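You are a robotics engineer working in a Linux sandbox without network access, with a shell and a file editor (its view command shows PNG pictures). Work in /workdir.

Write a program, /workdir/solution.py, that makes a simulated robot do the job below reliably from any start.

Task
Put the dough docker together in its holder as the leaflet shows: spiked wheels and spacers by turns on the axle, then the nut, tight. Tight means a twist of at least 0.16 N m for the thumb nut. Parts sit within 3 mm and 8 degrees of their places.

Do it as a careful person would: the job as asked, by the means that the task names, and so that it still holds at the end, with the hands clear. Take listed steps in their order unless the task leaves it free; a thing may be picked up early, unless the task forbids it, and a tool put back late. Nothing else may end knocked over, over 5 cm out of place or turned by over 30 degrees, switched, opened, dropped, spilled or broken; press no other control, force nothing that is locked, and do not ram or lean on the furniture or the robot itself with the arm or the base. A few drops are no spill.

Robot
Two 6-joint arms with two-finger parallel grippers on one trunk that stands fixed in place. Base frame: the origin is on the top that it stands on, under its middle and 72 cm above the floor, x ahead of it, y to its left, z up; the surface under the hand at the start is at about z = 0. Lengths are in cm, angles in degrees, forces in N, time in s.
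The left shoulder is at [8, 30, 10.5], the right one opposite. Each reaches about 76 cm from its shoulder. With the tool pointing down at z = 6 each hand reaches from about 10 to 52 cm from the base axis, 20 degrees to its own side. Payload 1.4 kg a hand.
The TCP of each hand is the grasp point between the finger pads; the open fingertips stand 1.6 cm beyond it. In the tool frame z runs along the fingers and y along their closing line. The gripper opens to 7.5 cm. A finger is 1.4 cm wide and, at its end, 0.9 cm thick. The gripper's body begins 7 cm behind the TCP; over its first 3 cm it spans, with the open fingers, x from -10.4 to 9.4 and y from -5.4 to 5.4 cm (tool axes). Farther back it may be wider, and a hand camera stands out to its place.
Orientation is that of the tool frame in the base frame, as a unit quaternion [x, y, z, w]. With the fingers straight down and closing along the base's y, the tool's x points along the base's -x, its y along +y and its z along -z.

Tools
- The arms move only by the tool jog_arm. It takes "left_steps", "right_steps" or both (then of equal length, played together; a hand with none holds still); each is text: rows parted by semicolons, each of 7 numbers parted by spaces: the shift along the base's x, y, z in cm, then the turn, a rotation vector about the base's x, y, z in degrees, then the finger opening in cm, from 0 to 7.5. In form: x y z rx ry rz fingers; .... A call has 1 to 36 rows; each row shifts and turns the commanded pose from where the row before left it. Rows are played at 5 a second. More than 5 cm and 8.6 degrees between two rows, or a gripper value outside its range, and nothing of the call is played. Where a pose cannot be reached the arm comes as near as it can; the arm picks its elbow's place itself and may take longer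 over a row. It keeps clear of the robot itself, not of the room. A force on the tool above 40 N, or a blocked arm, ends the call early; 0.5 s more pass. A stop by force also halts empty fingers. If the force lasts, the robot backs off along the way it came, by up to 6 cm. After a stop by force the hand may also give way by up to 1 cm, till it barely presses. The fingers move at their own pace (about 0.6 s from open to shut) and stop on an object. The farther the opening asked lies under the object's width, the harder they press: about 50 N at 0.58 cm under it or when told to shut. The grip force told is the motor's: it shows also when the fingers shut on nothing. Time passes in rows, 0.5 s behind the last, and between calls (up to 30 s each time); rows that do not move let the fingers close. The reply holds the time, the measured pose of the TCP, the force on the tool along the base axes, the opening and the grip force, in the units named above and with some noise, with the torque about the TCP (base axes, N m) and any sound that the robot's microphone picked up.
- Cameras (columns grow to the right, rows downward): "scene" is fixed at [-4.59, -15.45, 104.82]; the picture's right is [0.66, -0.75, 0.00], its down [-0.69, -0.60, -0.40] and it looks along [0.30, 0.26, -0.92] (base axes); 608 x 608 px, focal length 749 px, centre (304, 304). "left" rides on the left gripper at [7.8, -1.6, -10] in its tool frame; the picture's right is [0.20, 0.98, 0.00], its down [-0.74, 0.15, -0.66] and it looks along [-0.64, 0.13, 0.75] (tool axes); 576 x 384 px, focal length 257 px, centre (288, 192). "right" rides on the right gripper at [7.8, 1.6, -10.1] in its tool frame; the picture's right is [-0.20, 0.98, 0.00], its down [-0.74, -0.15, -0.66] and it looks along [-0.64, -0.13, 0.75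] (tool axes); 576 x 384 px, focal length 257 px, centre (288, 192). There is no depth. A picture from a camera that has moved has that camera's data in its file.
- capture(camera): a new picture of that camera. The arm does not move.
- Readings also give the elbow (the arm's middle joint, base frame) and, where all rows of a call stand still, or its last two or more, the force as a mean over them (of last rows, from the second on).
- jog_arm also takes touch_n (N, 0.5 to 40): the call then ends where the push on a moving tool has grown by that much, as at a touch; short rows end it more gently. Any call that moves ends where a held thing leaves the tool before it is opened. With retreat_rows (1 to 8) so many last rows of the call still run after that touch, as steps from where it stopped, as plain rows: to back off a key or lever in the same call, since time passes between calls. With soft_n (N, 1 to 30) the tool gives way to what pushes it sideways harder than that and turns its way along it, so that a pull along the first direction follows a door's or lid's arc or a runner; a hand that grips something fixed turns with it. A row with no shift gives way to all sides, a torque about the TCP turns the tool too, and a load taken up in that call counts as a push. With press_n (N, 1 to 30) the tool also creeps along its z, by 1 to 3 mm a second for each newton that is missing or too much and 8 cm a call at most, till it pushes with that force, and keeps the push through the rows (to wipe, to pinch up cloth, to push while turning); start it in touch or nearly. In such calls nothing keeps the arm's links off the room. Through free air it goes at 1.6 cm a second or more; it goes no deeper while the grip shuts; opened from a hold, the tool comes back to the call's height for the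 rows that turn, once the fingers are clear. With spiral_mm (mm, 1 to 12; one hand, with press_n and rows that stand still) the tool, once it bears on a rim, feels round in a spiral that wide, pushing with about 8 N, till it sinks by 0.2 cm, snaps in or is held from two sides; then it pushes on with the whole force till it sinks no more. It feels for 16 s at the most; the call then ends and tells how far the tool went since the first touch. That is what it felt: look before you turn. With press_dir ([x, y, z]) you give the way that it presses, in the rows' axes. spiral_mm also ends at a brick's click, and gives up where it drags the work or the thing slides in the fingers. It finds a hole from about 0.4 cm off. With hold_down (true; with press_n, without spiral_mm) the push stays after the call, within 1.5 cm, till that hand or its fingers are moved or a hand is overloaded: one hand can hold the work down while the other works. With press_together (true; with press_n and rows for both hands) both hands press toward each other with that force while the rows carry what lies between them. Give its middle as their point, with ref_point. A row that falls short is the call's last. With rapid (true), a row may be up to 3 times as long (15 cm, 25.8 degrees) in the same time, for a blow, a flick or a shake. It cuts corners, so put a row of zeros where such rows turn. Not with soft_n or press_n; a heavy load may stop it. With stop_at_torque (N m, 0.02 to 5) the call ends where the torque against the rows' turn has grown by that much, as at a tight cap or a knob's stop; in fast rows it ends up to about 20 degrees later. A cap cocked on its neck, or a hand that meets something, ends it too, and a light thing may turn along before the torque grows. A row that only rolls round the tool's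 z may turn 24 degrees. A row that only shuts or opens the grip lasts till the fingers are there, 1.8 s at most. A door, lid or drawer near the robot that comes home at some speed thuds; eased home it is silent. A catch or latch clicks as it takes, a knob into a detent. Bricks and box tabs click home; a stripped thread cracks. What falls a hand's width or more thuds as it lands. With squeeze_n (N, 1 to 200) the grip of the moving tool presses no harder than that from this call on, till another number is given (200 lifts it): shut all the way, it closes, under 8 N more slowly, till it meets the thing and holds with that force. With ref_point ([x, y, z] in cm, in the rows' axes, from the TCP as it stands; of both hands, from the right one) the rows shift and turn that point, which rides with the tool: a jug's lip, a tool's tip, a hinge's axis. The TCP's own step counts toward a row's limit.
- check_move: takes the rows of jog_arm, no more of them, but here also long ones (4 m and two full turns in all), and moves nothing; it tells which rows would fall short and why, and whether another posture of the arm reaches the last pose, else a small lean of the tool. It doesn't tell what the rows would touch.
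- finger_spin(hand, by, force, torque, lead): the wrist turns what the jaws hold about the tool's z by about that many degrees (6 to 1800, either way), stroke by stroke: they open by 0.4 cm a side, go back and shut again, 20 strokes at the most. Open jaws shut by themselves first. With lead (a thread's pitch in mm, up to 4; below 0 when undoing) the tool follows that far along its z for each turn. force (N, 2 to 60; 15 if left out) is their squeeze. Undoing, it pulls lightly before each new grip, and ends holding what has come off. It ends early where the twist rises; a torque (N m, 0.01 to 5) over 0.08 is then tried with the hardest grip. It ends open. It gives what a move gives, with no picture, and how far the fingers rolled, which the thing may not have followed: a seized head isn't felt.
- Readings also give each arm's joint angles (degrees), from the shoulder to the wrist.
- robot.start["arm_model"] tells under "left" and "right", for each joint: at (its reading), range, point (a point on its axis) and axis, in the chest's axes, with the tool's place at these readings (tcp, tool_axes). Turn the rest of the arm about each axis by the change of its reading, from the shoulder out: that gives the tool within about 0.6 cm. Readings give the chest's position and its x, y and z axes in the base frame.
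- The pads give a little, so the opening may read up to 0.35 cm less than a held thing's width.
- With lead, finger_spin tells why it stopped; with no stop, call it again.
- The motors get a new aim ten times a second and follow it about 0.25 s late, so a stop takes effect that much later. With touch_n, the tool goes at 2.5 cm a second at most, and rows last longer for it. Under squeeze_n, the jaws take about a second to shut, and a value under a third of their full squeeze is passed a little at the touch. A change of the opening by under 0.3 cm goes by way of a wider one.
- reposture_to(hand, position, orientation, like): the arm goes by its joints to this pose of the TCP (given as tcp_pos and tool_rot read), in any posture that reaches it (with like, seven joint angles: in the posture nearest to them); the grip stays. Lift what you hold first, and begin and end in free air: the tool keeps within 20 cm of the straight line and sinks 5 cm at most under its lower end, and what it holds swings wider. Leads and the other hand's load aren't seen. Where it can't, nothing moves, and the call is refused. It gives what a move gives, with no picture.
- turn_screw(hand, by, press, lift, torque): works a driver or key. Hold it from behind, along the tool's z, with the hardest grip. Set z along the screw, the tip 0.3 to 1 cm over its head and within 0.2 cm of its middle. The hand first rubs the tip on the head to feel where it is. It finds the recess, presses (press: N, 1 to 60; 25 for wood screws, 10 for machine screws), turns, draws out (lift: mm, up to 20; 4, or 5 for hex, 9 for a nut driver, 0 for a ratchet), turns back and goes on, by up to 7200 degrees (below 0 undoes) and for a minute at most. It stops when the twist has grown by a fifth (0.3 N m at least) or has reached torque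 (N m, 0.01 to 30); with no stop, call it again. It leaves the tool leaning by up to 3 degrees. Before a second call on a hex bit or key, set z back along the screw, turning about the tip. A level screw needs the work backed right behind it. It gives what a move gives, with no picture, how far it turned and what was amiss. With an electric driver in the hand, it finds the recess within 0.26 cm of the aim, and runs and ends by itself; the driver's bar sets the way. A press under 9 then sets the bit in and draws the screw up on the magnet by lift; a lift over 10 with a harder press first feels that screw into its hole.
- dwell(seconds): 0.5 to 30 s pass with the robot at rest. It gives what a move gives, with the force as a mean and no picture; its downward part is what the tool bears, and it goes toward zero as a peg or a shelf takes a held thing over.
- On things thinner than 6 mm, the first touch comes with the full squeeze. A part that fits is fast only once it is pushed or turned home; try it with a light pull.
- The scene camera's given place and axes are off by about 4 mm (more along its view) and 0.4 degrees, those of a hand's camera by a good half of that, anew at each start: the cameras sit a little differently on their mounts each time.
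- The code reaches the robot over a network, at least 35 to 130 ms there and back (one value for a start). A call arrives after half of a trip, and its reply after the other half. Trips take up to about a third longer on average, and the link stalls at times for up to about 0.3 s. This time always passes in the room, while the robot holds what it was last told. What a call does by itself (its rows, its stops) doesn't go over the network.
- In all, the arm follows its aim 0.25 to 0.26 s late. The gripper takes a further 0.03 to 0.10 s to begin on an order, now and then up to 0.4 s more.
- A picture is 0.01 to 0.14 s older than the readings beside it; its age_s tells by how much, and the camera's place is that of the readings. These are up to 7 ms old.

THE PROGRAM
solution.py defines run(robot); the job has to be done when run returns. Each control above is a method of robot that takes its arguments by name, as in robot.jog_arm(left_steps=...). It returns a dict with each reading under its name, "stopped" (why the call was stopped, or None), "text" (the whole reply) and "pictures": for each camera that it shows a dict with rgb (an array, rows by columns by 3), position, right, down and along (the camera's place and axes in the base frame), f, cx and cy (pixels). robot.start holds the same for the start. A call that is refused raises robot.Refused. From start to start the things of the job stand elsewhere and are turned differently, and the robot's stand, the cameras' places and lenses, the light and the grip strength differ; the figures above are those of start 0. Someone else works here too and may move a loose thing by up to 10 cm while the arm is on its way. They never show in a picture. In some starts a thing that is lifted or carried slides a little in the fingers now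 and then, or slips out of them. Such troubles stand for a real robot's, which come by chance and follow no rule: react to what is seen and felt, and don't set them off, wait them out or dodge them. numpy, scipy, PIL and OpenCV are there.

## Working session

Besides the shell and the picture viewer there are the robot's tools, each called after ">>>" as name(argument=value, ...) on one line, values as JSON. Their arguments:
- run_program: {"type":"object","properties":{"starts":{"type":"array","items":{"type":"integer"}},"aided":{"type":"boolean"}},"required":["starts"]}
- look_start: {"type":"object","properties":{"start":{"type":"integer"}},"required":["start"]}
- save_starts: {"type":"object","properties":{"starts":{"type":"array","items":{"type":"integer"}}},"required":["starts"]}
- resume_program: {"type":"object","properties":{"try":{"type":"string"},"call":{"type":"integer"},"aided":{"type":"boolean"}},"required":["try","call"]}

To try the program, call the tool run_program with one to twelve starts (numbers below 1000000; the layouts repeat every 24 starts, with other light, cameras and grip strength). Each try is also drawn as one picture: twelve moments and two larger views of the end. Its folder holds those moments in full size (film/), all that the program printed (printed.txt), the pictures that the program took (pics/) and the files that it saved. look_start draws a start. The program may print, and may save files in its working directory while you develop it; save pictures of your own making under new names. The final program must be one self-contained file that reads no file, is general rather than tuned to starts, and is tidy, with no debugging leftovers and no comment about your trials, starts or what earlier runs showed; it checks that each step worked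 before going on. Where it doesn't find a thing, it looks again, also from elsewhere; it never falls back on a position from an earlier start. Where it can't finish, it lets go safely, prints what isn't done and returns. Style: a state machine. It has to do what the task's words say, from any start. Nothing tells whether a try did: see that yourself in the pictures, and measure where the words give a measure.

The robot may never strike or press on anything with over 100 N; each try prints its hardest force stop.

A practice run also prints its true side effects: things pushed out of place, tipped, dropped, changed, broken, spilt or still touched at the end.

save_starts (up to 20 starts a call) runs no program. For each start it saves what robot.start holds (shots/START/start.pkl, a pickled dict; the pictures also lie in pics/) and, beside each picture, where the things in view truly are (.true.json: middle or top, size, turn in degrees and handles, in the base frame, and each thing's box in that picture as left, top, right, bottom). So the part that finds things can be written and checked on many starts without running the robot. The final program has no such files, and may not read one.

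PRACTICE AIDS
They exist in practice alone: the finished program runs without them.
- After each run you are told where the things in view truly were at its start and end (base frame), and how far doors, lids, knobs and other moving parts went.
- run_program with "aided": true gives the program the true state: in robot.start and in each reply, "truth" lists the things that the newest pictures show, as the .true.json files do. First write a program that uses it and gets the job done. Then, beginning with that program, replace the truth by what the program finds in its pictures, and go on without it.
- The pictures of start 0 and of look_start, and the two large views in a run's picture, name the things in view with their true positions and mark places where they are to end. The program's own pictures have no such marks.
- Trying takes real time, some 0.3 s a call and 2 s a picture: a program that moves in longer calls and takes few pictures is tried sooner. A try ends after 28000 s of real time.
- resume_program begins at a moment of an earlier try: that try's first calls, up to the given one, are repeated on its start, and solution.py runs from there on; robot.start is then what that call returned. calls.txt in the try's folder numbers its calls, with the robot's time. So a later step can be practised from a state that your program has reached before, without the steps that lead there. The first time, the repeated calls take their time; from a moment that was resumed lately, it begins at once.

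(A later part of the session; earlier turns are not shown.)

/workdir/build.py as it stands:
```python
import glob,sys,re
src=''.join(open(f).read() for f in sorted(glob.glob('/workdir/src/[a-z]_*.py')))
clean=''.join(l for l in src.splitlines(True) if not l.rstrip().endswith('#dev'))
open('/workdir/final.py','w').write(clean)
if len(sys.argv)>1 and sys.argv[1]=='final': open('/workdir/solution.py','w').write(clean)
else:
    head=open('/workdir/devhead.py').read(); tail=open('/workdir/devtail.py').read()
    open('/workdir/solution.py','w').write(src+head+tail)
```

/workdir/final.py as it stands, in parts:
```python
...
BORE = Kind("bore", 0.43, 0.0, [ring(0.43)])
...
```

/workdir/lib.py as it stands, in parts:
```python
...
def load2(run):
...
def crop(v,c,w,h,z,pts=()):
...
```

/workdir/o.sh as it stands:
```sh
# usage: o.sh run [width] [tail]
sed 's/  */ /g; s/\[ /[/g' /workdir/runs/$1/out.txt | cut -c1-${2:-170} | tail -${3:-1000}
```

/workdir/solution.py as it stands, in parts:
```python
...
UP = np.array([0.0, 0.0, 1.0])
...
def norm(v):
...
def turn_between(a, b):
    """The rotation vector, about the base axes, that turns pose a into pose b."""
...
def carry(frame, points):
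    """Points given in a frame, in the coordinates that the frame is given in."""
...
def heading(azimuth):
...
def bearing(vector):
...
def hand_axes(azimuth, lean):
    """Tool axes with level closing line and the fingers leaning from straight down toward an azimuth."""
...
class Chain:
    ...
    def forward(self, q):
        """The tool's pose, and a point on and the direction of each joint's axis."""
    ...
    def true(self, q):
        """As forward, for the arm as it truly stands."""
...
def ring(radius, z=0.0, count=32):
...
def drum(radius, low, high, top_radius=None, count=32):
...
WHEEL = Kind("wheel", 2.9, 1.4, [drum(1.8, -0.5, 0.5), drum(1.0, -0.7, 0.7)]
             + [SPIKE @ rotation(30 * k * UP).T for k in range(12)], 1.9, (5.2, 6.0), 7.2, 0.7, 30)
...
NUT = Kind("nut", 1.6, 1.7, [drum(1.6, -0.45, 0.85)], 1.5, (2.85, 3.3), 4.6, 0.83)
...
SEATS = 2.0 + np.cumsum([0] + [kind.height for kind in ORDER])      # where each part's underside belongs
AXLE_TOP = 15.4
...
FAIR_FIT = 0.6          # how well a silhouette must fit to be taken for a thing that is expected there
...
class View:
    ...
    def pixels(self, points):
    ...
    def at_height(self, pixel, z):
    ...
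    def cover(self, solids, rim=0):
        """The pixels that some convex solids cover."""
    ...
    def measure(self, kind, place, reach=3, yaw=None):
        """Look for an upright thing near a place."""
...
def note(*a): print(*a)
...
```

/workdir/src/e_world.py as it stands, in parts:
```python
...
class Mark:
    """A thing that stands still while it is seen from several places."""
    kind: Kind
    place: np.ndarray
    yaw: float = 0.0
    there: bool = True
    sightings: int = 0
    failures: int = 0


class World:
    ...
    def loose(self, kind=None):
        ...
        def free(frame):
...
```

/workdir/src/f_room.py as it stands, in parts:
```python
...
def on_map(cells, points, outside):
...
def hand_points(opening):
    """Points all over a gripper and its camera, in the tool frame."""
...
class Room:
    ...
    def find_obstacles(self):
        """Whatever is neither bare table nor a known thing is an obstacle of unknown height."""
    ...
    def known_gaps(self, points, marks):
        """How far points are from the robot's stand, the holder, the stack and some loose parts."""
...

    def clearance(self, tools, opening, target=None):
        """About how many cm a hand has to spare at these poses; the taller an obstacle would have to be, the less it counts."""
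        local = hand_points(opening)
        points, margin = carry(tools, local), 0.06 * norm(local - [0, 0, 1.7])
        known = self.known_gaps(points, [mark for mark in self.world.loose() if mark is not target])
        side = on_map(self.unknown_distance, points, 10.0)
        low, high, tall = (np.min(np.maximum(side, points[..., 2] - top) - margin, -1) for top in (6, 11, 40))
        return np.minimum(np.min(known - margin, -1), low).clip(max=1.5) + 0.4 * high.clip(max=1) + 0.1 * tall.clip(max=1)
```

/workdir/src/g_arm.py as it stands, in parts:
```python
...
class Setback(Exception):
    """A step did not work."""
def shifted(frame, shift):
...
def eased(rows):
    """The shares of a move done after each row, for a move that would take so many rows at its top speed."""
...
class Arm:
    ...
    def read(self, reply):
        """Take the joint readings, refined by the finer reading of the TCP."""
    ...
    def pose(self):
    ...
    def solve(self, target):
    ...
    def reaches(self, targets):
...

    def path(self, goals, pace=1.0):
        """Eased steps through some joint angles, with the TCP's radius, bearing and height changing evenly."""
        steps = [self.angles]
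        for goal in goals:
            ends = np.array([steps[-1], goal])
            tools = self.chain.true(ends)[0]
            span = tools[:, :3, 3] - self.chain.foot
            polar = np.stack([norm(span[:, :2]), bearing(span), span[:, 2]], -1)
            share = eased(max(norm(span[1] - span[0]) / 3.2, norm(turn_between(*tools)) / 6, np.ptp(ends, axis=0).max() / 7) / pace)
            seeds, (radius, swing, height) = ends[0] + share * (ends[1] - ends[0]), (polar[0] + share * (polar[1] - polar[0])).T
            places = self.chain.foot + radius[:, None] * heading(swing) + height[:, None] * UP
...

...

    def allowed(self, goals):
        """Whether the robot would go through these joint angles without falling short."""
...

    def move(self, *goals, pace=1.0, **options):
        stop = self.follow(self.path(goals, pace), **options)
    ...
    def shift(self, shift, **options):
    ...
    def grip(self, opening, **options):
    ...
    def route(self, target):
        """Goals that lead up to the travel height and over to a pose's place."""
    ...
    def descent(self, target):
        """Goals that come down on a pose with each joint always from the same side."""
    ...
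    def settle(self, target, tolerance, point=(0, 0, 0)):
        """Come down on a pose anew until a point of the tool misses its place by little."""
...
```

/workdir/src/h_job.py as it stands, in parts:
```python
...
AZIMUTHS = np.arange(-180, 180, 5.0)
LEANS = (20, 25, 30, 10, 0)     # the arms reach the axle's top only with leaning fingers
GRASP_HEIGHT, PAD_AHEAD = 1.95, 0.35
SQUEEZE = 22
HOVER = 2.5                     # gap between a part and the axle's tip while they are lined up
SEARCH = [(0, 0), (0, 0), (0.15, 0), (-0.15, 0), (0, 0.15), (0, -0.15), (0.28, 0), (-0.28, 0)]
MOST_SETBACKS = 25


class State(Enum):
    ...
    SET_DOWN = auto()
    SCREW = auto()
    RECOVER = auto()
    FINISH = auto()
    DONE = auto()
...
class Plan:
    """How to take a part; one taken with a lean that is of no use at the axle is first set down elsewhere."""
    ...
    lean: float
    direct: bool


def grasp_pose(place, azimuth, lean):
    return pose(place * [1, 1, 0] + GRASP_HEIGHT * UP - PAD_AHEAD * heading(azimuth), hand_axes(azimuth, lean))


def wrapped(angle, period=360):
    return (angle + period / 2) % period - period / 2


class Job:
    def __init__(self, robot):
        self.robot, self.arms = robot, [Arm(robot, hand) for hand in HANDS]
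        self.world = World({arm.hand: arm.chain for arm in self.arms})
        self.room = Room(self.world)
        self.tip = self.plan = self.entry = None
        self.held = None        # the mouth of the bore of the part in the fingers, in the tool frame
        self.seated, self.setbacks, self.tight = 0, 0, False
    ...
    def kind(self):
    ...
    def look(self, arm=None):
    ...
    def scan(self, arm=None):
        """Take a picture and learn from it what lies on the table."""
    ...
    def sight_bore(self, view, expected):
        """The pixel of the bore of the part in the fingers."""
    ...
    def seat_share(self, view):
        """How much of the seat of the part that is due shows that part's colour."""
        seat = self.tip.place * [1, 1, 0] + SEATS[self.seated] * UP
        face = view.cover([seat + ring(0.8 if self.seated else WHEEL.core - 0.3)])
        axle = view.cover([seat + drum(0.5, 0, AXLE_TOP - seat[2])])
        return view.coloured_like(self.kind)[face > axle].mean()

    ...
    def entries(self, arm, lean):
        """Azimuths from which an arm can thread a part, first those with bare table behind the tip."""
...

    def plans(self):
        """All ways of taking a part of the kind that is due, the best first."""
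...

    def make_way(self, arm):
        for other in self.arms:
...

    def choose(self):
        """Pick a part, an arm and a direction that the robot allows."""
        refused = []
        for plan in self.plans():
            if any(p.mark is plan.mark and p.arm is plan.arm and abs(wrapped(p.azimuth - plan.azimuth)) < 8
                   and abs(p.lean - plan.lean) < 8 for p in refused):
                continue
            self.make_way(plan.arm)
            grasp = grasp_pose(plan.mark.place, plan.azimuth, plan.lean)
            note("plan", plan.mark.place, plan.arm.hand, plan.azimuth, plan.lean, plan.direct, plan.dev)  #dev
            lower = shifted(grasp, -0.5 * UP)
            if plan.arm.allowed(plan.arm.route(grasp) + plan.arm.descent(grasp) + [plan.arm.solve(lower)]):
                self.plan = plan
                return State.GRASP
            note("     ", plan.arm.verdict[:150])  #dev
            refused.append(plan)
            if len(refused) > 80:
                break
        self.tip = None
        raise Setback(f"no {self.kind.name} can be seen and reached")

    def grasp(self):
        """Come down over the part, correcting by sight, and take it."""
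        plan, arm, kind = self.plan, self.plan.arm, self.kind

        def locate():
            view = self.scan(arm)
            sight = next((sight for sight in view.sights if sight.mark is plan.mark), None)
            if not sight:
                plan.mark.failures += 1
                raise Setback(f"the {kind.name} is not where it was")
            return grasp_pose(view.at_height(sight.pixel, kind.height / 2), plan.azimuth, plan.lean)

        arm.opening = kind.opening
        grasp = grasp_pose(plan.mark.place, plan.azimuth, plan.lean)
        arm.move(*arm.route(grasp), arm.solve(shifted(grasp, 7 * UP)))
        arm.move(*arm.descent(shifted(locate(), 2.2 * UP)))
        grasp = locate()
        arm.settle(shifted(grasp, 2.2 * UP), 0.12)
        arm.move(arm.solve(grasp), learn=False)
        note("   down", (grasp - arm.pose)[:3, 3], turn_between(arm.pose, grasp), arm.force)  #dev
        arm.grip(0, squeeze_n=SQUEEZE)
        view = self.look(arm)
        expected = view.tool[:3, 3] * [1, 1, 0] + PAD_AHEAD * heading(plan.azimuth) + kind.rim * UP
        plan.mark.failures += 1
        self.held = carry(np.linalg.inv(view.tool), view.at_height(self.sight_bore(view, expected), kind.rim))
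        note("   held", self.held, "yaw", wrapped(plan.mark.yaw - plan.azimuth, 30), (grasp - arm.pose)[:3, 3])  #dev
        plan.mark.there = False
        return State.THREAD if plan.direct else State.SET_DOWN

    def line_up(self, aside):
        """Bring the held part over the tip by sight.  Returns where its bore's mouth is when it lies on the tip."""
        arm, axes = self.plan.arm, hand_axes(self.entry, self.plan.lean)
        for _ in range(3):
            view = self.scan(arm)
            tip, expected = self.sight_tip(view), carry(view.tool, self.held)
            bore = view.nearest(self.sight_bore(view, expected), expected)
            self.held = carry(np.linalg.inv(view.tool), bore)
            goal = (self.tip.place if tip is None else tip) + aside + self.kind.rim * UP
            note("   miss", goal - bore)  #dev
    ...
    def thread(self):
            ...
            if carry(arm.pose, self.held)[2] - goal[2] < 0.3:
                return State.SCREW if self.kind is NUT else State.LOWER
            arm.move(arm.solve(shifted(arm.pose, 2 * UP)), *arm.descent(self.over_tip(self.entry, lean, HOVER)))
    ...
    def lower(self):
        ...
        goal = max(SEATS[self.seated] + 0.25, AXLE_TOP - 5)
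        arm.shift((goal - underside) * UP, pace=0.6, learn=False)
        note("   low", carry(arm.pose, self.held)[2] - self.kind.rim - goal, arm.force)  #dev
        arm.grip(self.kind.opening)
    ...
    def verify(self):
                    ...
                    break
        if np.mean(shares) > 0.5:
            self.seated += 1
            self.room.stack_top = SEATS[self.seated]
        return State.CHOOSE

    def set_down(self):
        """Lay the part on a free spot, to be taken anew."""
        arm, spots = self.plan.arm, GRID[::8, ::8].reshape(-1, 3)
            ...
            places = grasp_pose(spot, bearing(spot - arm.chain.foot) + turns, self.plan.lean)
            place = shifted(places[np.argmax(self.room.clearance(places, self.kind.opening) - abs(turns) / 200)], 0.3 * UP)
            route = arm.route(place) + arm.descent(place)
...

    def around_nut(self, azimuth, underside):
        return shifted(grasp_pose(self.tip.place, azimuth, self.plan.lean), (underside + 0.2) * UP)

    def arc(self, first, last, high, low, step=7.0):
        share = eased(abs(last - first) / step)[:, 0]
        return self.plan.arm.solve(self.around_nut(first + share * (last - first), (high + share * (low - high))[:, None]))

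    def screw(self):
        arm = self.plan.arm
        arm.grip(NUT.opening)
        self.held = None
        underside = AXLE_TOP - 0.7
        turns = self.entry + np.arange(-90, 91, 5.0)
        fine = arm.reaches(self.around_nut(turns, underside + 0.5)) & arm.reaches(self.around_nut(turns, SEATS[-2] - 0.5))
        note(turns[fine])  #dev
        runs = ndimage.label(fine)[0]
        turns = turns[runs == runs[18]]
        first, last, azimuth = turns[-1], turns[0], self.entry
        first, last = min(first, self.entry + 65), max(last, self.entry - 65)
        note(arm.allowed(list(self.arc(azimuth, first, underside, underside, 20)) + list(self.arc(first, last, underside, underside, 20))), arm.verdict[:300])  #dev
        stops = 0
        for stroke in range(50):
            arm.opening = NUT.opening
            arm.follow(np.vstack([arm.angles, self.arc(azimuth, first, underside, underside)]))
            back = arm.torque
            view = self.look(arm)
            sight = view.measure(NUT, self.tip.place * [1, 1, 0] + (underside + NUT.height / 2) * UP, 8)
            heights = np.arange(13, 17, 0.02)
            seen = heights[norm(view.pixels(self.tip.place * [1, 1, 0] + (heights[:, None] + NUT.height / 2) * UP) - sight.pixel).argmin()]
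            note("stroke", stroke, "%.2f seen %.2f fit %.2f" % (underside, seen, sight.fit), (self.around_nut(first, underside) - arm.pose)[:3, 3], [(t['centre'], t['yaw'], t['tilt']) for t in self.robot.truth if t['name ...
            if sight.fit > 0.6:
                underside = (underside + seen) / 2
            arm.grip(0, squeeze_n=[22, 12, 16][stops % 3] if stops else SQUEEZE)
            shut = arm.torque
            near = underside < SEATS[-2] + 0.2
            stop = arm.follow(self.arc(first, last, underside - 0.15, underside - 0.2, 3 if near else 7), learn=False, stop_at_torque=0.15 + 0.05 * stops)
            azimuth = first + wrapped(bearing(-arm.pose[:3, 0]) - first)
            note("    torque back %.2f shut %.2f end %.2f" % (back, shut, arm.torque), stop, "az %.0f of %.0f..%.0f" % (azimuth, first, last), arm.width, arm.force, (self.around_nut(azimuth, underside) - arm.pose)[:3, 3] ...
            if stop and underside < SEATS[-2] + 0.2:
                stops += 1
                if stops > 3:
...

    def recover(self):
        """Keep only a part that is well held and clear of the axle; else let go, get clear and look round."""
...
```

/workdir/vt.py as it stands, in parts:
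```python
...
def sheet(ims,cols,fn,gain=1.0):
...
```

View /workdir/v/a.png

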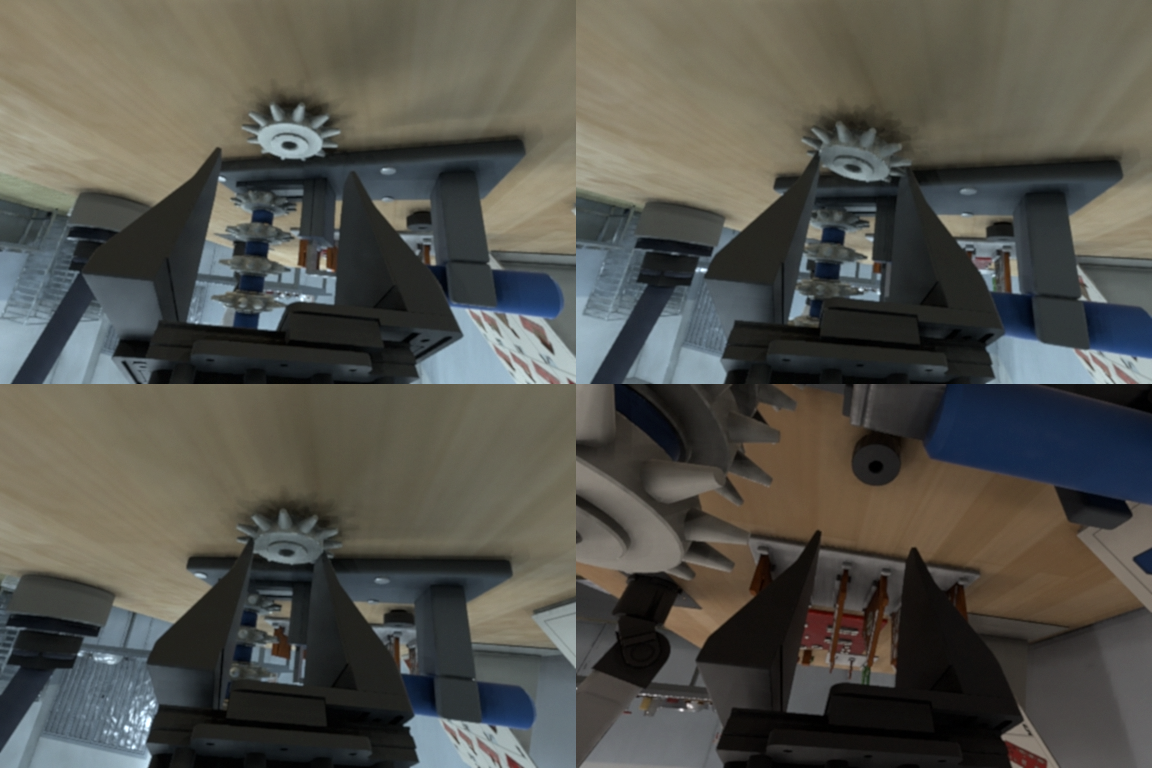

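```bash
cd /workdir; python - <<'E'
p='src/g_arm.py'; s=open(p).read()
a=s.index("    def allowed(self, goals):"); b=s.index("    def move(self, *goals")
s=s[:a]+'''    def aims(self, path):
        """The aims that make the joints follow a path, which way each has moved last, and how far."""
        aims, last = [self.aim], self.angles
        lead, way, swept = self.aim - last, self.way, np.zeros(6)
        for q in path:
            step, last = q - last, q
            lead = lead + (np.where(step > 0, self.lag[1], self.lag[0]) - lead) * np.minimum(abs(step) / 0.25, 1)
            way, swept = np.clip(way + step / 0.15, -1, 1), np.clip(swept + step, -1, 1)
            tools = self.chain.forward(np.array([aims[-1], q + lead]))[0]
            rows = int(max(norm(tools[1, :3, 3] - tools[0, :3, 3]) / 4.6, norm(turn_between(*tools)) / 8)) + 1
            aims.extend(np.linspace(aims[-1], q + lead, rows + 1)[1:])
        return np.array(aims[1:]), way, swept

    def allowed(self, goals, slack=0.0):
        """Whether the robot would go through these joint angles, and so many cm round the last, without falling short."""
        aims = self.aims(self.path(goals))[0]
        around = shifted(self.chain.true(aims[-1])[0], ring(slack, -slack, 6))
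        aims = np.vstack([aims[::-(len(aims) // 30 + 1)][::-1], self.chain.solve(around, aims[-1])[0]])
        try:
            reply = self.robot.check_move(**self.rows(aims))
        except self.robot.Refused:
            return False
        self.verdict = reply["text"]  #dev
        return "fall short" not in reply["text"]

    def play(self, aims, **options):
        """Send the aims.  Returns why the call was stopped, if it was."""
        self.parked = False
        for first in range(0, len(aims), 36):
            batch = aims[first:first + 36]
            reply = self.robot.jog_arm(**self.rows(batch), **options)
            self.read(reply)
            self.aim, self.lost = batch[-1], "left the tool" in (reply["stopped"] or "")
            if reply["stopped"] or "out of reach" in reply["text"]:
                self.aim = self.reading
                note("STOP", self.hand, [l for l in reply["text"].split("\\n") if not l.startswith(("time", "left_", "right_", "chest", "left joints", "right joints"))])  #dev
                return reply["stopped"] or "a pose was out of reach"
        return None

    def follow(self, path, learn=True, **options):
        aims, self.way, swept = self.aims(path)
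        stop = self.play(aims, **options)
        if learn and not stop:
            for lag, moved in zip(self.lag, (swept < -0.4, swept > 0.4)):
                lag += 0.6 * moved * (np.clip(self.aim - self.angles, -1.8, 1.8) - lag)
        return stop

'''+s[b:]
s=s.replace("def path(self, goals, pace=1.0)","def path(self, goals, pace=1.0)")
open(p,'w').write(s)

p='src/f_room.py'; s=open(p).read()
a=s.index("    def clearance(self")
s=s[:a]+'''    def clearance(self, tools, opening, target=None):
        """About how many cm a hand has to spare at these poses, and a merit for keeping clear even of tall obstacles."""
        local = hand_points(opening)
        points, margin = carry(tools, local), 0.06 * norm(local - [0, 0, 1.7])
        known = self.known_gaps(points, [mark for mark in self.world.loose() if mark is not target])
        side = on_map(self.unknown_distance, points, 10.0)
        low, high, tall = (np.min(np.maximum(side, points[..., 2] - top) - margin, -1) for top in (6, 11, 40))
        spare = np.minimum(np.min(known - margin, -1), low).clip(max=1.5)
        return spare, spare + 2 * spare.clip(max=0.3) + 0.4 * high.clip(max=1) + 0.1 * tall.clip(max=1)

    def in_sight(self, eyes, point):
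        """Whether the holder and the stack leave the view from some places to a point free."""
        rays = point + np.linspace(0.1, 0.9, 15)[:, None] * (eyes[:, None] - point)
        return self.known_gaps(rays, []).min(-1) > 0.5
'''
open(p,'w').write(s)

p='src/h_job.py'; s=open(p).read()
s=s.replace('''LEANS = (20, 25, 30, 10, 0)     # the arms reach the axle's top only with leaning fingers
GRASP_HEIGHT, PAD_AHEAD = 1.95, 0.35
SQUEEZE = 22
''','''LEANS = (0, 10, 20, 25, 30, 35, 40)     # the arms reach the axle's top only with leaning fingers
SQUEEZE = 22
''')
s=s.replace('''MOST_SETBACKS = 25
''','''NUT_SEAT, NUT_LEAN = 13.85, 25
TWIST = 0.25                    # N m on the nut, beyond the joints' friction; 0.16 counts as tight
MOST_SETBACKS = 25
''')
s=s.replace('''    SCREW = auto()
''','''    SCREW = auto()
    TIGHTEN = auto()
''')
s=s.replace('''    direct: bool


def grasp_pose(place, azimuth, lean):
    return pose(place * [1, 1, 0] + GRASP_HEIGHT * UP - PAD_AHEAD * heading(azimuth), hand_axes(azimuth, lean))
''','''    direct: bool

    def like(self, other, within):
        return self.mark is other.mark and self.arm is other.arm \\
            and max(abs(wrapped(self.azimuth - other.azimuth)), abs(self.lean - other.lean)) < within


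def grasp_pose(place, azimuth, lean):
    """The tool's pose with the fingertips just clear of the table, on either side of a place."""
    cos, sin = heading(lean)[:2]
    height = 1.7 * cos + 0.6 * abs(sin) + 0.15
    behind = ((height - 0.7) * sin - lean / 200) / cos
    return pose(place * [1, 1, 0] + height * UP - behind * heading(azimuth), hand_axes(azimuth, lean))
''')
s=s.replace('''        self.tip = self.plan = self.entry = None
''','''        self.tip = self.plan = self.entry = self.stroke = None
        self.tried, self.idle_torques = [], []
''')
a=s.index("    def plans(self):"); b=s.index("    def make_way(self")
s=s[:a]+'''    def plans(self, mark, direct, least_spare):
        """The ways of taking a part that leave the hand enough room, the best first."""
        rated = []
        azimuths = AZIMUTHS[::3] + mark.yaw % 15 if mark.kind.period else AZIMUTHS[::2]
        for lean in LEANS:
            grasps = grasp_pose(mark.place, azimuths, lean)
            spare, merit = self.room.clearance(grasps, mark.kind.opening, mark)
            for arm in self.arms:
                span = (mark.place - arm.chain.foot)[:2]
                strain = np.abs(wrapped(azimuths - bearing(span))) / 200 + abs(norm(span) - 28) / 50 + abs(lean - 20) / 40
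                seen = self.room.in_sight(carry(shifted(grasps, 2.2 * UP), arm.eye), mark.place)
                fine = arm.reaches(grasps) & arm.reaches(shifted(grasps, 4 * UP)) & (spare > least_spare)
                for k in np.flatnonzero(fine):
                    plan = Plan(mark, arm, azimuths[k], lean, direct[arm, lean])
                    plan.dev = "merit %.2f spare %.2f seen %d" % (merit[k], spare[k], seen[k])  #dev
                    repeats = sum(plan.like(other, 20) for other in self.tried)
                    rated.append((merit[k] - strain[k] + plan.direct + seen[k] - 1.5 * repeats, plan))
        return [plan for _, plan in sorted(rated, key=lambda t: -t[0])]

'''+s[b:]
a=s.index("    def choose(self):"); b=s.index("    def grasp(self):")
s=s[:a]+'''    def choose(self):
        """Pick a part, an arm and a direction.  Parts near the axle go first, as the stack will be in their way."""
        def rank(mark):
            return norm((mark.place - self.tip.place)[:2]) + 10 * (mark.sightings < 2) \\
                + 6 * sum(plan.mark is mark for plan in self.tried)

        self.room.find_obstacles()
        direct = {(arm, lean): lean >= 15 and len(self.entries(arm, lean)) > 8 for arm in self.arms for lean in LEANS}
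        refused = []
        for least_spare in (-0.1, -0.7):
            for mark in sorted(self.world.loose(self.kind), key=rank):
                enough = len(refused) + 30
                for plan in self.plans(mark, direct, least_spare):
                    if len(refused) < enough and not any(plan.like(other, 8) for other in refused):
                        self.make_way(plan.arm)
                        grasp, plan.arm.opening = grasp_pose(mark.place, plan.azimuth, plan.lean), mark.kind.opening
                        note("plan", plan.mark.place, plan.arm.hand, plan.azimuth, plan.lean, plan.direct, plan.dev)  #dev
                        if plan.arm.allowed(plan.arm.route(grasp) + plan.arm.descent(grasp), 0.4):
                            self.plan = plan
                            return State.GRASP
                        note("     ", plan.arm.verdict[:150])  #dev
                        refused.append(plan)
        self.tip = None
        raise Setback(f"no {self.kind.name} can be seen and reached")

'''+s[b:]
a=s.index("        def locate():"); b=s.index("    def line_up(self")
s=s[:a]+'''        def locate():
            view = self.scan(arm)
            sight = next((sight for sight in view.sights if sight.mark is plan.mark), None) \\
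                or view.measure(kind, plan.mark.place, 8)
            note("   located %.2f" % sight.fit, sight.mark is not None, sight.pixel - view.pixels(plan.mark.place))  #dev
            if sight.fit < FAIR_FIT:
                raise Setback(f"the {kind.name} is not where it was")
            return view.at_height(sight.pixel, kind.height / 2)

        def around(place, above=0.0):
            return shifted(grasp_pose(place, plan.azimuth, plan.lean), above * UP)

        self.tried.append(plan)
        arm.move(*arm.route(around(plan.mark.place)), arm.solve(around(plan.mark.place, 7)))
        arm.move(*arm.descent(around(locate(), 2.2)))
        place = locate()
        grasp = around(place)
        arm.settle(around(place, 2.2), 0.12)
        arm.move(arm.solve(grasp), learn=False)
        note("   down", (grasp - arm.pose)[:3, 3], turn_between(arm.pose, grasp), arm.force)  #dev
        if 0.12 < (arm.pose - grasp)[2, 3] < 0.5:
            arm.shift((grasp - arm.pose)[2, 3] * UP, learn=False)
            note("   down", (grasp - arm.pose)[:3, 3], turn_between(arm.pose, grasp), arm.force)  #dev
        if (arm.pose - grasp)[2, 3] > 0.3:
            raise Setback(f"the fingers do not get down beside the {kind.name}")
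        arm.grip(0, squeeze_n=SQUEEZE)
        view = self.look(arm)
        expected = (place + (view.tool - grasp)[:3, 3]) * [1, 1, 0] + kind.rim * UP
        self.held = carry(np.linalg.inv(view.tool), view.at_height(self.sight_bore(view, expected), kind.rim))
        note("   held", self.held, "yaw", wrapped(plan.mark.yaw - plan.azimuth, 30), (grasp - arm.pose)[:3, 3])  #dev
        plan.mark.there = False
        return State.THREAD if plan.direct else State.SET_DOWN

'''+s[b:]
s=s.replace("return State.SCREW if self.kind is NUT else State.LOWER","return State.LOWER")
s=s.replace('''        arm.shift((goal - underside) * UP, pace=0.6, learn=False)
''','''        if self.kind is not NUT:
            arm.shift((goal - underside) * UP, pace=0.6, learn=False)
''')
s=s.replace('''        seat = self.tip.place * [1, 1, 0] + SEATS[self.seated] * UP
        face = view.cover([seat + ring(0.8 if self.seated else WHEEL.core - 0.3)])
        axle = view.cover([seat + drum(0.5, 0, AXLE_TOP - seat[2])])
''','''        seat = self.tip.place * [1, 1, 0] + (AXLE_TOP if self.kind is NUT else SEATS[self.seated]) * UP
        face = view.cover([seat + ring(0.8 if self.seated else WHEEL.core - 0.3)])
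        axle = view.cover([seat + drum(0.5, 0, AXLE_TOP - seat[2])])
''')
s=s.replace('''        if np.mean(shares) > 0.5:
            self.seated += 1
            self.room.stack_top = SEATS[self.seated]
        return State.CHOOSE
''','''        if np.mean(shares) > 0.5:
            self.room.stack_top = SEATS[self.seated + 1]
            if self.kind is NUT:
                return State.SCREW
            self.seated += 1
        return State.CHOOSE
''')
s=s.replace("self.room.clearance(places, self.kind.opening) - abs","self.room.clearance(places, self.kind.opening)[1] - abs")
a=s.index("    def around_nut(self"); b=s.index("    def recover(self")
s=s[:a]+'''    def around_nut(self, azimuth, underside):
        return shifted(grasp_pose(self.tip.place, azimuth, NUT_LEAN), np.multiply.outer(underside + 0.2, UP))

    def swing(self, azimuth, underside, step=7.0, **options):
        """Take the hand round the axle to an azimuth.  Returns why it was stopped, if it was."""
        arm = self.plan.arm
        turn = wrapped(azimuth - bearing(-arm.pose[:3, 0]))
        path = arm.solve(self.around_nut(azimuth - turn * (1 - eased(abs(turn) / step)[:, 0]), underside))
        return arm.follow(np.vstack([arm.angles, path]), **options)

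    def sight_nut(self, underside):
        """How high the underside of the nut on the axle is."""
        view, axle = self.look(self.plan.arm), self.tip.place * [1, 1, 0] + NUT.height / 2 * UP
        sight = view.measure(NUT, axle + underside * UP, 10)
        heights = np.arange(NUT_SEAT - 1, AXLE_TOP + 1, 0.02)
        seen = heights[norm(view.pixels(axle + heights[:, None] * UP) - sight.pixel).argmin()]
        note("   nut %.2f seen %.2f fit %.2f" % (underside, seen, sight.fit), [(t['centre'], t['yaw'], t['tilt']) for t in self.robot.truth if t['name'] == 'thumb nut'])  #dev
        if sight.fit < 0.5:
            raise Setback("the nut is not seen on the axle")
        return seen

    def screw(self):
        """Run the nut down in strokes round the axle, with so light a grip that it slips once the nut is seated."""
        arm, underside = self.plan.arm, AXLE_TOP - 0.7
        turns = bearing(self.tip.place - arm.chain.foot) + np.arange(-65, 66, 5.0)
        fine = arm.reaches(self.around_nut(turns, underside + 0.5)) & arm.reaches(self.around_nut(turns, NUT_SEAT - 0.5))
        turns = turns[ndimage.binary_propagation(np.arange(len(turns)) == len(turns) // 2, mask=fine)]
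        first, last = self.stroke = turns[-1], turns[0]
        start, arm.opening = self.around_nut(turns.mean(), underside), NUT.opening
        note("   strokes", first, last)  #dev
        arm.move(*arm.route(start), *arm.descent(shifted(start, 2 * UP)))
        arm.move(arm.solve(start))
        for _ in range(45):
            arm.opening = NUT.opening
            self.swing(first, underside)
            underside = (underside + self.sight_nut(underside)) / 2
            arm.grip(0, squeeze_n=12)
            stop = self.swing(last, underside - 0.17, learn=False, stop_at_torque=0.15)
            note("      torque %.2f" % arm.torque, stop and stop[:18], arm.width, arm.force)  #dev
            if not stop and arm.torque < 0.2:
                self.idle_torques.append(arm.torque)
            elif underside < NUT_SEAT + 0.25:
                return State.TIGHTEN
            underside -= 0.04
        raise Setback("the nut does not run down")

    def tighten(self):
        """Twist the seated nut on in small steps until it bears the twist at rest."""
        arm, last = self.plan.arm, self.stroke[1]
        friction = np.median(self.idle_torques) if self.idle_torques else 0.15
        for squeeze in (20, 20, 20, 24, 28, 32):
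            arm.opening = NUT.opening
            self.swing(last + 45, NUT_SEAT)
            underside = self.sight_nut(NUT_SEAT)
            arm.grip(0, squeeze_n=squeeze)
            for azimuth in last + np.arange(40, -1, -5):
                self.swing(azimuth, NUT_SEAT - 0.05, learn=False)
                note("      twist %.2f - %.2f" % (arm.torque, friction), arm.width, arm.force)  #dev
                if arm.torque - friction > TWIST:
                    arm.grip(NUT.opening)
                    self.tight = abs(underside - NUT_SEAT) < 0.3
                    return State.FINISH
        raise Setback("the nut does not get tight")

'''+s[b:]
open(p,'w').write(s)
p='src/e_world.py'; s=open(p).read()
s=s.replace("    failures: int = 0\n","")
open(p,'w').write(s)
E
cp devtail.py devtail_main.py
cat > exp_nut.py <<'E'

_survey = Job.survey
def survey(self):
    r = _survey(self); self.seated = 9; return r
Job.survey = survey
_finish = Job.finish
def finish(self):
    arm, last = self.plan.arm, self.stroke[1]
    def probe(az0, az1, squeeze, step):
        arm.opening = NUT.opening; self.swing(az0, NUT_SEAT); self.sight_nut(NUT_SEAT); arm.grip(0, squeeze_n=squeeze); out = []
        for az in np.arange(az0, az1, step)[1:]:
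            self.swing(az, NUT_SEAT, learn=False); self.look(arm)
            out.append((arm.torque, [t['yaw'] for t in self.robot.truth if t['name'] == 'thumb nut'], 'heard' in self.robot.last['text']))
        print('PROBE', squeeze, step, out)
    probe(last + 10, last + 40, 30, 2)
    probe(last + 60, last, 22, -4)
    probe(last + 40, last, 35, -5)
    probe(last + 40, last, 50, -5)
    arm.grip(NUT.opening)
    return _finish(self)
Job.finish = finish
E
python build.py; cat exp_nut.py >> solution.py; python -c "import solution"
```

```text
(no output)
```

>>> run_program(starts=[3,0], aided=true)

```text
start 3: the program ran to its end; ended at 3163 s after 1350 calls; force stops 0; side effects: docker frame tipped; picture: runs/021_start3/film.png
truly, at the start (base frame, cm): spiked wheel middle [9.6, 9.6, 0.7], turned 144.0 degrees; spacer middle [14.7, 1.5, 0.6], turned 106.0 degrees; spiked wheel middle [22.9, 26.5, 0.7], turned 96.0 degrees; spacer middle [13.1, -9.9, 0.6], turned 148.0 degrees; spiked wheel middle [31.9, 18.4, 0.7], turned -92.0 degrees; spacer middle [25.8, -5.5, 0.6], turned 30.0 degrees; spiked wheel middle [36.9, 31.7, 0.7], turned -161.0 degrees; spacer middle [20.5, -0.2, 0.6], turned -116.0 degrees; spiked wheel middle [40.0, 21.4, 0.7], turned 173.0 degrees; thumb nut middle [34.3, 0.0, 0.9], turned -151.0 degrees; window gable middle [38.5, -20.0, 5.7], turned -90.0 degrees; roof panel middle [43.0, -20.0, 4.9], turned -90.0 degrees; door gable middle [34.0, -20.0, 5.7], turned -90.0 degrees; roof panel middle [47.5, -20.0, 4.9], turned -90.0 degrees; large panel holder middle [36.3, -20.0, 1.0], turned -90.0 degrees; gingerbread wall middle [29.5, -20.0, 3.3], turned -90.0 degrees
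truly, at the end (base frame, cm): spiked wheel middle [9.6, 9.6, 0.7], turned 144.0 degrees; spacer middle [14.7, 1.5, 0.6], turned 106.0 degrees; spiked wheel middle [22.9, 26.5, 0.7], turned 96.0 degrees; spacer middle [13.1, -9.9, 0.6], turned 148.0 degrees; spiked wheel middle [31.9, 18.4, 0.7], turned -92.0 degrees; spacer middle [25.8, -5.5, 0.6], turned 30.0 degrees; spiked wheel middle [36.9, 31.7, 0.7], turned -161.0 degrees; spacer middle [20.5, -0.2, 0.6], turned -116.0 degrees; spiked wheel middle [40.0, 21.4, 0.7], turned 173.0 degrees; thumb nut middle [31.0, 44.4, 1.6], turned -60.0 degrees; docker frame middle [20.4, 48.4, 1.2], turned 119.0 degrees; door gable middle [34.0, -20.0, 5.7], turned -90.0 degrees; gingerbread wall middle [29.5, -20.0, 3.3], turned -90.0 degrees; gingerbread wall middle [25.0, -20.0, 3.3], turned -90.0 degrees; window gable middle [38.5, -20.0, 5.7], turned -90.0 degrees; roof panel middle [43.0, -20.0, 4.9], turned -90.0 degrees
seated 9 tight False setbacks 25 real 4563 cpu 1646 sim 3163.3 {'jog_arm': (536, 1367), 'capture': (431, 527), 'check_move': (383, 1022)}

start 0: the program ran to its end; ended at 495 s after 259 calls; force stops 0; side effects: none; picture: runs/021_start0/film.png
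truly, at the start (base frame, cm): spiked wheel middle [6.8, 14.6, 0.7], turned 77.0 degrees; spacer middle [18.0, -6.4, 0.6], turned 61.0 degrees; spiked wheel middle [18.6, 17.7, 0.7], turned 120.0 degrees; spacer middle [11.9, -4.0, 0.6], turned -147.0 degrees; spiked wheel middle [21.3, 8.5, 0.7], turned -12.0 degrees; spacer middle [23.5, -8.1, 0.6], turned 54.0 degrees; spiked wheel middle [33.3, 24.3, 0.7], turned -145.0 degrees; spacer middle [24.3, -13.3, 0.6], turned -151.0 degrees; spiked wheel middle [39.6, 14.8, 0.7], turned 154.0 degrees; thumb nut middle [31.0, -7.7, 0.9], turned -56.0 degrees; roof panel middle [38.0, -25.0, 4.9], turned -90.0 degrees; roof panel middle [42.5, -25.0, 4.9], turned -90.0 degrees; window gable middle [33.5, -25.0, 5.7], turned -90.0 degrees; door gable middle [29.0, -25.0, 5.7], turned -90.0 degrees; large panel holder middle [31.3, -25.0, 1.0], turned -90.0 degrees; gingerbread wall middle [24.5, -25.0, 3.3], turned -90.0 degrees
truly, at the end (base frame, cm): spiked wheel middle [6.8, 14.6, 0.7], turned 77.0 degrees; spacer middle [18.0, -6.4, 0.6], turned 61.0 degrees; spiked wheel middle [18.6, 17.7, 0.7], turned 120.0 degrees; spacer middle [11.9, -4.0, 0.6], turned -147.0 degrees; spiked wheel middle [21.3, 8.5, 0.7], turned -12.0 degrees; spacer middle [23.5, -8.1, 0.6], turned 54.0 degrees; spiked wheel middle [33.3, 24.3, 0.7], turned -145.0 degrees; spacer middle [24.3, -13.3, 0.6], turned -151.0 degrees; spiked wheel middle [39.6, 14.8, 0.7], turned 154.0 degrees; thumb nut middle [23.0, 2.0, 14.8], turned 9.0 degrees; iced cake board middle [28.0, -50.0, 0.9], turned -90.0 degrees; door gable middle [29.0, -25.0, 5.7], turned -90.0 degrees; window gable middle [33.5, -25.0, 5.7], turned -90.0 degrees; gingerbread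 wall middle [24.5, -25.0, 3.3], turned -90.0 degrees; roof panel middle [38.0, -25.0, 4.9], turned -90.0 degrees; gingerbread wall middle [20.0, -25.0, 3.3], turned -90.0 degrees
seated 9 tight True setbacks 0 real 578 cpu 40 sim 494.6 {'jog_arm': (148, 407), 'capture': (91, 113), 'check_move': (20, 21)}
```

```bash
cd /workdir; sh o.sh 021_start3 190 | grep -v "^ \[\|^ marks" | sed -n '8,60p'; echo; sh o.sh 021_start0 700 | grep -v "^ \[" | tail -34 | cut -c1-600
```

```text
 tip fit 0.92 [-0.88 -0.58]
 tip fit 0.86 [0.3 -0.42]
tip [27.64 7.18 15.37] [('wheel', 5, array([9.34, 9.74])), ('wheel', 9, array([22.53, 26.72])), ('wheel', 9, array([36.61, 32.08])), ('spacer', 6, array([12.91, -9.69])), ('spacer', 8, array
== CHOOSE 9
plan [34.05 0.3 0.8 ] left -80.0 0 False merit 1.38 spare 0.72 seen 1
== GRASP 9
 located 0.83 True [0.46 -0.42]
 located 0.88 True [-0.4 0.34]
 settle [-0.14 -0.32 -0.27] [-0.35 -0.02 -0.34] [0.35 0.61 0.5 -0.69 0.4 0.39]
 settle [-0.03 0.01 -0.3 ] [0. 0.18 -0.29] [0.26 0.58 0.83 -0.87 0.35 0.14]
 down [-0.02 0.01 -0.15] [0.27 0.37 -0.07] [-0.6, 0.4, 0.7]
 down [-0.02 0.04 -0.02] [0.26 0.36 -0.16] [0.0, 0.3, 2.1]
 bore fit 0.87 [0.94 0.88] 3.04
 held [-0.04 0.06 0.24] yaw -10.0 [-0.1 0.07 -0.01]
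== SET_DOWN 9
== CHOOSE 9
plan [31.64 42.18 0.85] left 30.0 20 True merit 2.60 spare 1.50 seen 1
== GRASP 9
 located 0.91 True [-0.43 0.97]
 located 0.90 True [-0.43 0.65]
 settle [-0. -0.21 -0.05] [0.21 -0.11 0.32] [0.68 0.4 0.54 -0.77 0.71 0.83]
 settle [-0.15 -0.06 -0.08] [0.01 0.13 -0.16] [0.52 0.29 0.73 -0.69 0.58 0.39]
 settle [-0. -0.02 0.03] [0.15 0. 0.07] [0.63 0.39 0.62 -0.65 0.78 0.59]
 down [-0.02 0.08 -0.05] [0.17 0.1 0.11] [-0.5, 0.0, 2.4]
 bore fit 0.87 [0.7 1.7] 3.02
 held [-0.36 0.06 0.47] yaw 0.0 [-0.04 0.09 0.01]
== THREAD 9
 entry -65.0
 tip fit 0.90 [0.12 -0.94]
 bore fit 0.95 [-1.58 1.24] 3.02
 miss [-0.04 0.26 -2.12]
 settle [-0.04 0.26 0.38] [-1. -0.57 -0.13] [0.27 -0.92 0.9 -0.87 0.27 0.23]
 settle [-0.09 0.13 0.42] [-0.7 -0.78 0.05] [0.35 -0.9 1.16 -1.09 0.47 0.37]
 settle [-0.07 -0.16 0.32] [-0.29 -0.41 0.19] [0.72 -0.63 0.53 -0.87 0.69 0.87]
 settle [0.04 0.08 0.09] [-0.07 -0.02 -0.32] [0.38 -0.61 0.58 -0.71 0.41 0.18]
 tip fit 0.91 [-0.18 -0.24]
 bore fit 0.95 [0.3 0.06] 3.02
 miss [-0. -0.09 -2.38]
 settle [-0. -0.09 0.12] [0.18 -0.17 0.18] [0.67 -0.4 0.22 -0.57 0.84 0.68]
 settle [-0.06 -0.01 -0.06] [-0.16 0.14 -0.16] [0.54 -0.68 0.67 -0.81 0.43 0.43]
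 in [-0.01 -0. -0.3 ] [2.3, -1.3, 2.2] [0.56 -0.38 1.01 -1.08 0.45 0.53]
 tip fit 0.39 [-3.24 5.82]
 bore fit 0.96 [1.3 -5.4] 3.01
 miss [0.46 -0.36 -1.68]
 settle [0.46 -0.36 0.82] [-0.81 -1.75 -0.19] [0.64 -1. -0.1 -1.43 1.1 0.22]
 settle [0.12 -0.05 0.58] [-0.78 -1.08 -0.09] [0.6 -1.23 -0.28 -1.34 1.02 0.2 ]
 settle [0.13 0.09 0.21] [-0.78 -0.59 -0.14] [0.22 -1.3 0.35 -1.89 0.66 -0.19]
 settle [0.14 -0.02 0.13] [-0.16 -0.48 -0.03] [0.33 -1.11 0.05 -1.8 0.96 -0.15]
 tip fit 0.35 [1.88 -2.12]
 bore fit 0.96 [-0.18 -0.3 ] 3.01
 miss [-0.06 0.01 -2.48]
 settle [-0.06 0.01 0.02] [0.08 -0.2 0.24] [0.54 -1.31 0.34 -1.84 1.2 0.26]
 in [-0.09 0.11 -0.61] [2.4, -2.1, 4.4] [0.47 -0.8 1.22 -2.18 1.13 0.16]

 nut 14.44 seen 14.47 fit 0.64 [([23.0, 2.1, 15.1], 24.0, 0)]
 torque 0.06 None 3.04 [-0.6, -3.9, 0.4]
 nut 14.41 seen 14.41 fit 0.67 [([23.0, 2.1, 15.0], -106.0, 0)]
 torque 0.07 None 3.06 [-0.4, -4.1, -0.1]
 nut 14.37 seen 14.35 fit 0.63 [([23.0, 2.0, 15.0], 125.0, 0)]
 torque 0.05 None 3.13 [-1.1, -4.0, -0.4]
 nut 14.32 seen 14.29 fit 0.65 [([23.0, 2.1, 14.9], -4.0, 0)]
 torque 0.10 None 3.07 [0.4, -4.6, -0.4]
 nut 14.27 seen 14.25 fit 0.64 [([23.1, 2.1, 14.9], -135.0, 0)]
 torque 0.06 None 3.12 [0.1, -0.4, 0.4]
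 nut 14.22 seen 14.21 fit 0.65 [([23.0, 2.1, 14.8], 96.0, 0)]
STOP right ['stopped in row 16 (right hand): the torque grew by the amount asked; the commanded pose is now the measured one']
 torque -0.13 stopped in row 16 3.06 [1.0, 1.0, 1.4]
 nut 14.17 seen 14.13 fit 0.65 [([23.0, 2.0, 14.8], 23.0, 0)]
STOP right ['stopped in row 4 (right hand): the torque grew by the amount asked; the commanded pose is now the measured one']
 torque -0.23 stopped in row 4 ( 3.05 [-3.7, -3.5, 0.0]
 nut 14.11 seen 14.05 fit 0.70 [([23.0, 1.9, 14.8], 20.0, 0)]
STOP right ['stopped in row 4 (right hand): the torque grew by the amount asked; the commanded pose is now the measured one']
 torque -0.19 stopped in row 4 ( 3.05 [-3.8, -3.2, -0.6]
== TIGHTEN 9
 nut 13.85 seen 13.95 fit 0.68 [([23.0, 2.0, 14.8], 16.0, 0)]
 twist 0.18 - 0.08 3.09 [-1.2, -2.6, 0.1]
 twist 0.20 - 0.08 3.05 [-0.5, -2.5, -0.2]
 twist 0.36 - 0.08 3.05 [-1.1, -3.1, 0.2]
== FINISH 9
 nut 13.85 seen 14.15 fit 0.67 [([23.0, 2.0, 14.8], 14.0, 0)]
PROBE 30 2 [(-0.34, [15.0], False), (-0.32, [16.0], False), (-0.31, [18.0], False), (-0.31, [20.0], False), (-0.27, [22.0], False), (-0.26, [24.0], False), (-0.21, [26.0], False), (-0.19, [28.0], False), (-0.16, [31.0], False), (-0.12, [33.0], False), (-0.17, [35.0], False), (-0.14, [37.0], False), (-0.09, [39.0], False), (-0.12, [41.0], False)]
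 nut 13.85 seen 14.07 fit 0.64 [([23.0, 2.0, 14.8], 41.0, 0)]
PROBE 22 -4 [(0.13, [37.0], False), (0.13, [33.0], False), (0.18, [30.0], False), (0.21, [26.0], False), (0.24, [22.0], False), (0.32, [18.0], False), (0.32, [15.0], False), (0.35, [11.0], False), (0.42, [8.0], False), (0.49, [8.0], False), (0.44, [8.0], False), (0.38, [8.0], False), (0.3, [8.0], False), (0.21, [8.0], False)]
 nut 13.85 seen 14.13 fit 0.66 [([23.0, 2.0, 14.8], 9.0, 0)]
PROBE 35 -5 [(0.33, [8.0], False), (0.24, [8.0], False), (0.54, [8.0], False), (0.7, [8.0], False), (0.56, [8.0], False), (0.45, [8.0], False), (0.33, [8.0], False)]
 nut 13.85 seen 14.11 fit 0.69 [([23.0, 2.0, 14.8], 9.0, 0)]
PROBE 50 -5 [(0.57, [8.0], False), (0.47, [8.0], False), (0.62, [8.0], False), (0.96, [8.0], False), (0.95, [8.0], False), (0.78, [8.0], False), (0.6, [8.0], False)]
seated 9 tight True setbacks 0 real 578 cpu 40 sim 494.6 {'jog_arm': (148, 407), 'capture': (91, 113), 'check_move': (20, 21)}
```

```bash
cd /workdir; sh o.sh 021_start3 190 | grep -v "^ marks\|settle" | awk '/== THREAD 9/{f=1} f' | head -24; for r in 020_start4 020_start10 020_start7 021_start0; do sh o.sh $r 190 | awk '/== THREAD 9/{f=1} f' | grep -A1 -B6 "^ in " | grep -v settle; done; echo; cat runs/020*/out.txt | grep "^ *in " | sed 's/  */ /g; s/\[ /[/g' | awk '{printf "%s ", $4}'
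```

```text
== THREAD 9
 entry -65.0
 [88 left [([28.0, 6.9, 18.3], 1)] [0.08 -0.16 3.64] ]
 tip fit 0.90 [0.12 -0.94]
 bore fit 0.95 [-1.58 1.24] 3.02
 miss [-0.04 0.26 -2.12]
 [93 left [([28.0, 7.2, 18.6], 1)] [-0.03 0.08 3.99] ]
 tip fit 0.91 [-0.18 -0.24]
 bore fit 0.95 [0.3 0.06] 3.02
 miss [-0. -0.09 -2.38]
 in [-0.01 -0. -0.3 ] [2.3, -1.3, 2.2] [0.56 -0.38 1.01 -1.08 0.45 0.53]
 [96 left [([28.0, 7.1, 15.6], 1)] [-0. 0. 1.31] ]
 [98 left [([27.5, 7.3, 17.8], 2)] [-0.4 0.21 3.53] ]
 tip fit 0.39 [-3.24 5.82]
 bore fit 0.96 [1.3 -5.4] 3.01
 miss [0.46 -0.36 -1.68]
 [103 left [([28.1, 6.9, 18.6], 2)] [0.08 -0.01 4.11] ]
 tip fit 0.35 [1.88 -2.12]
 bore fit 0.96 [-0.18 -0.3 ] 3.01
 miss [-0.06 0.01 -2.48]
 in [-0.09 0.11 -0.61] [2.4, -2.1, 4.4] [0.47 -0.8 1.22 -2.18 1.13 0.16]
 [105 left [([28.0, 6.9, 16.1], 2)] [0.09 -0.11 1.63] ]
 [107 left [([27.9, 6.9, 18.5], 3)] [-0.08 -0.02 4.03] ]
 tip fit 0.36 [-0.54 0.36]
 [296 right [([27.9, 7.0, 18.5], 0)] [-0.03 0.03 4.04] ['ODD', [('spiked wheel', [27.9, 6.9, 7.9], 180)]] ]
 tip fit 0.71 [0.06 0.58]
 bore fit 0.94 [1.12 -0.18] 3.08
 miss [0.08 -0.07 -2.41]
 in [-0.04 -0.05 -0.03] [3.8, 4.7, 3.0] [0.21 -0.44 -0.79 0.44 0.49 -0.04]
 [299 right [([28.0, 7.0, 15.6], 0)] [0.04 0.05 1.05] ['ODD', [('spiked wheel', [28.0, 6.9, 7.9], 180)]] ]
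 tip fit 0.43 [-0.82 0.3 ]
 bore fit 0.96 [-0.88 0.76] 3.07
 miss [0. 0.08 -2.42]
 in [-0.01 0.01 -0.57] [1.6, -1.1, 4.5] [0.15 -0.15 1.54 -1.14 0.78 0.37]
 [263 left [([28.1, 7.0, 16.1], 1)] [0.01 -0.01 1.59] ]
 [265 left [([28.1, 6.9, 18.4], 0)] [0.08 -0.12 3.96] ]
 tip fit 0.50 [-0.76 -0.36]
 bore fit 0.95 [-0.7 0.6] 3.02
 miss [-0.06 0.15 -2.37]
 in [0.04 -0. -0.1 ] [3.2, -3.0, 3.8] [-0.27 -0.97 1.35 -1.2 0.37 0.02]
 [268 left [([28.0, 7.0, 15.6], 0)] [-0.04 0. 1.12] ]
 tip fit 0.72 [-0.46 -0.18]
 bore fit 0.96 [-0.94 -0.82] 3.08
 miss [-0.13 -0.06 -2.39]
 in [-0.02 -0.08 -0.02] [3.4, 5.0, 2.9] [0.54 -1.82 1.83 -1.3 1. 1.15]
 [342 right [([28.0, 7.1, 15.6], 0)] [0.02 0.08 1.04] ]
 [70 right [([23.0, 2.0, 18.0], 1)] [0.03 0.11 3.44] ]
 tip fit 0.91 [0.24 -0.24]
 bore fit 0.94 [-0.3 -0.36] 3.09
 miss [-0.04 -0.1 -1.81]
 in [0.02 -0.03 -0. ] [2.6, 3.5, 3.4] [0.38 -0.45 0.16 -0.25 0.79 0.39]
 [73 right [([22.9, 2.0, 15.6], 0)] [-0.04 0.03 1.02] ]

0.03] 0.13] 0.02] 0.06] 0.21] 0.24] -0.01] 0.05] -0.09] -0.57] -0.1 -0.04] -0.47] -0.37] -0.2 -0.1 -0.46] -0.08] -0.02] 0.04] 0.18] 0.14] 0.1 0.06] 0.15] 0.02] -0.09] 0. 0.11] 0.13] 0.04] 0.04] -0.03] 0.02] 0.18] 0.18] 0.13] 0.13] 0.18] -0.17] 0.02] 0.06] -0.02] 
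```

```bash
cd /workdir; cat > t9.py <<'E'
from lib import *
import vt
ims=[]
for r,ns in (('020_start10',(260,263,265,268)),('020_start4',(296,299)),('021_start3',(93,96))):
    V=load2(r)
    for n in ns:
        n=min(V,key=lambda k:abs(k-n)); v=V[n]; tip=v.k['tip']; b=carry(v.tool,v.k['held'])
        s=v.measure(BORE,b,11); print(r,n,s.pixel-v.pixels(b),s.fit)
        ims.append(crop(v,v.pixels(tip),55,60,3,[v.pixels(tip)]))
    del V
vt.sheet(ims,4,'v/a.png',1.3)
E
python t9.py
```

```text
020_start10 259 [-0.88  0.76] 0.9567939039151984
020_start10 263 [-0.24 -0.06] 0.9472213240071604
020_start10 265 [-0.7  0.6] 0.9533399403464766
020_start10 268 [ 0.34 -0.24] 0.9456241403042717
020_start4 296 [ 1.12 -0.18] 0.9374151054173444
020_start4 299 [0.48 0.52] 0.9259699387291764
021_start3 93 [ 0.24 -0.06] 0.9547413827248219
021_start3 96 [ 1.18 -5.88] 0.9573207794485548
```

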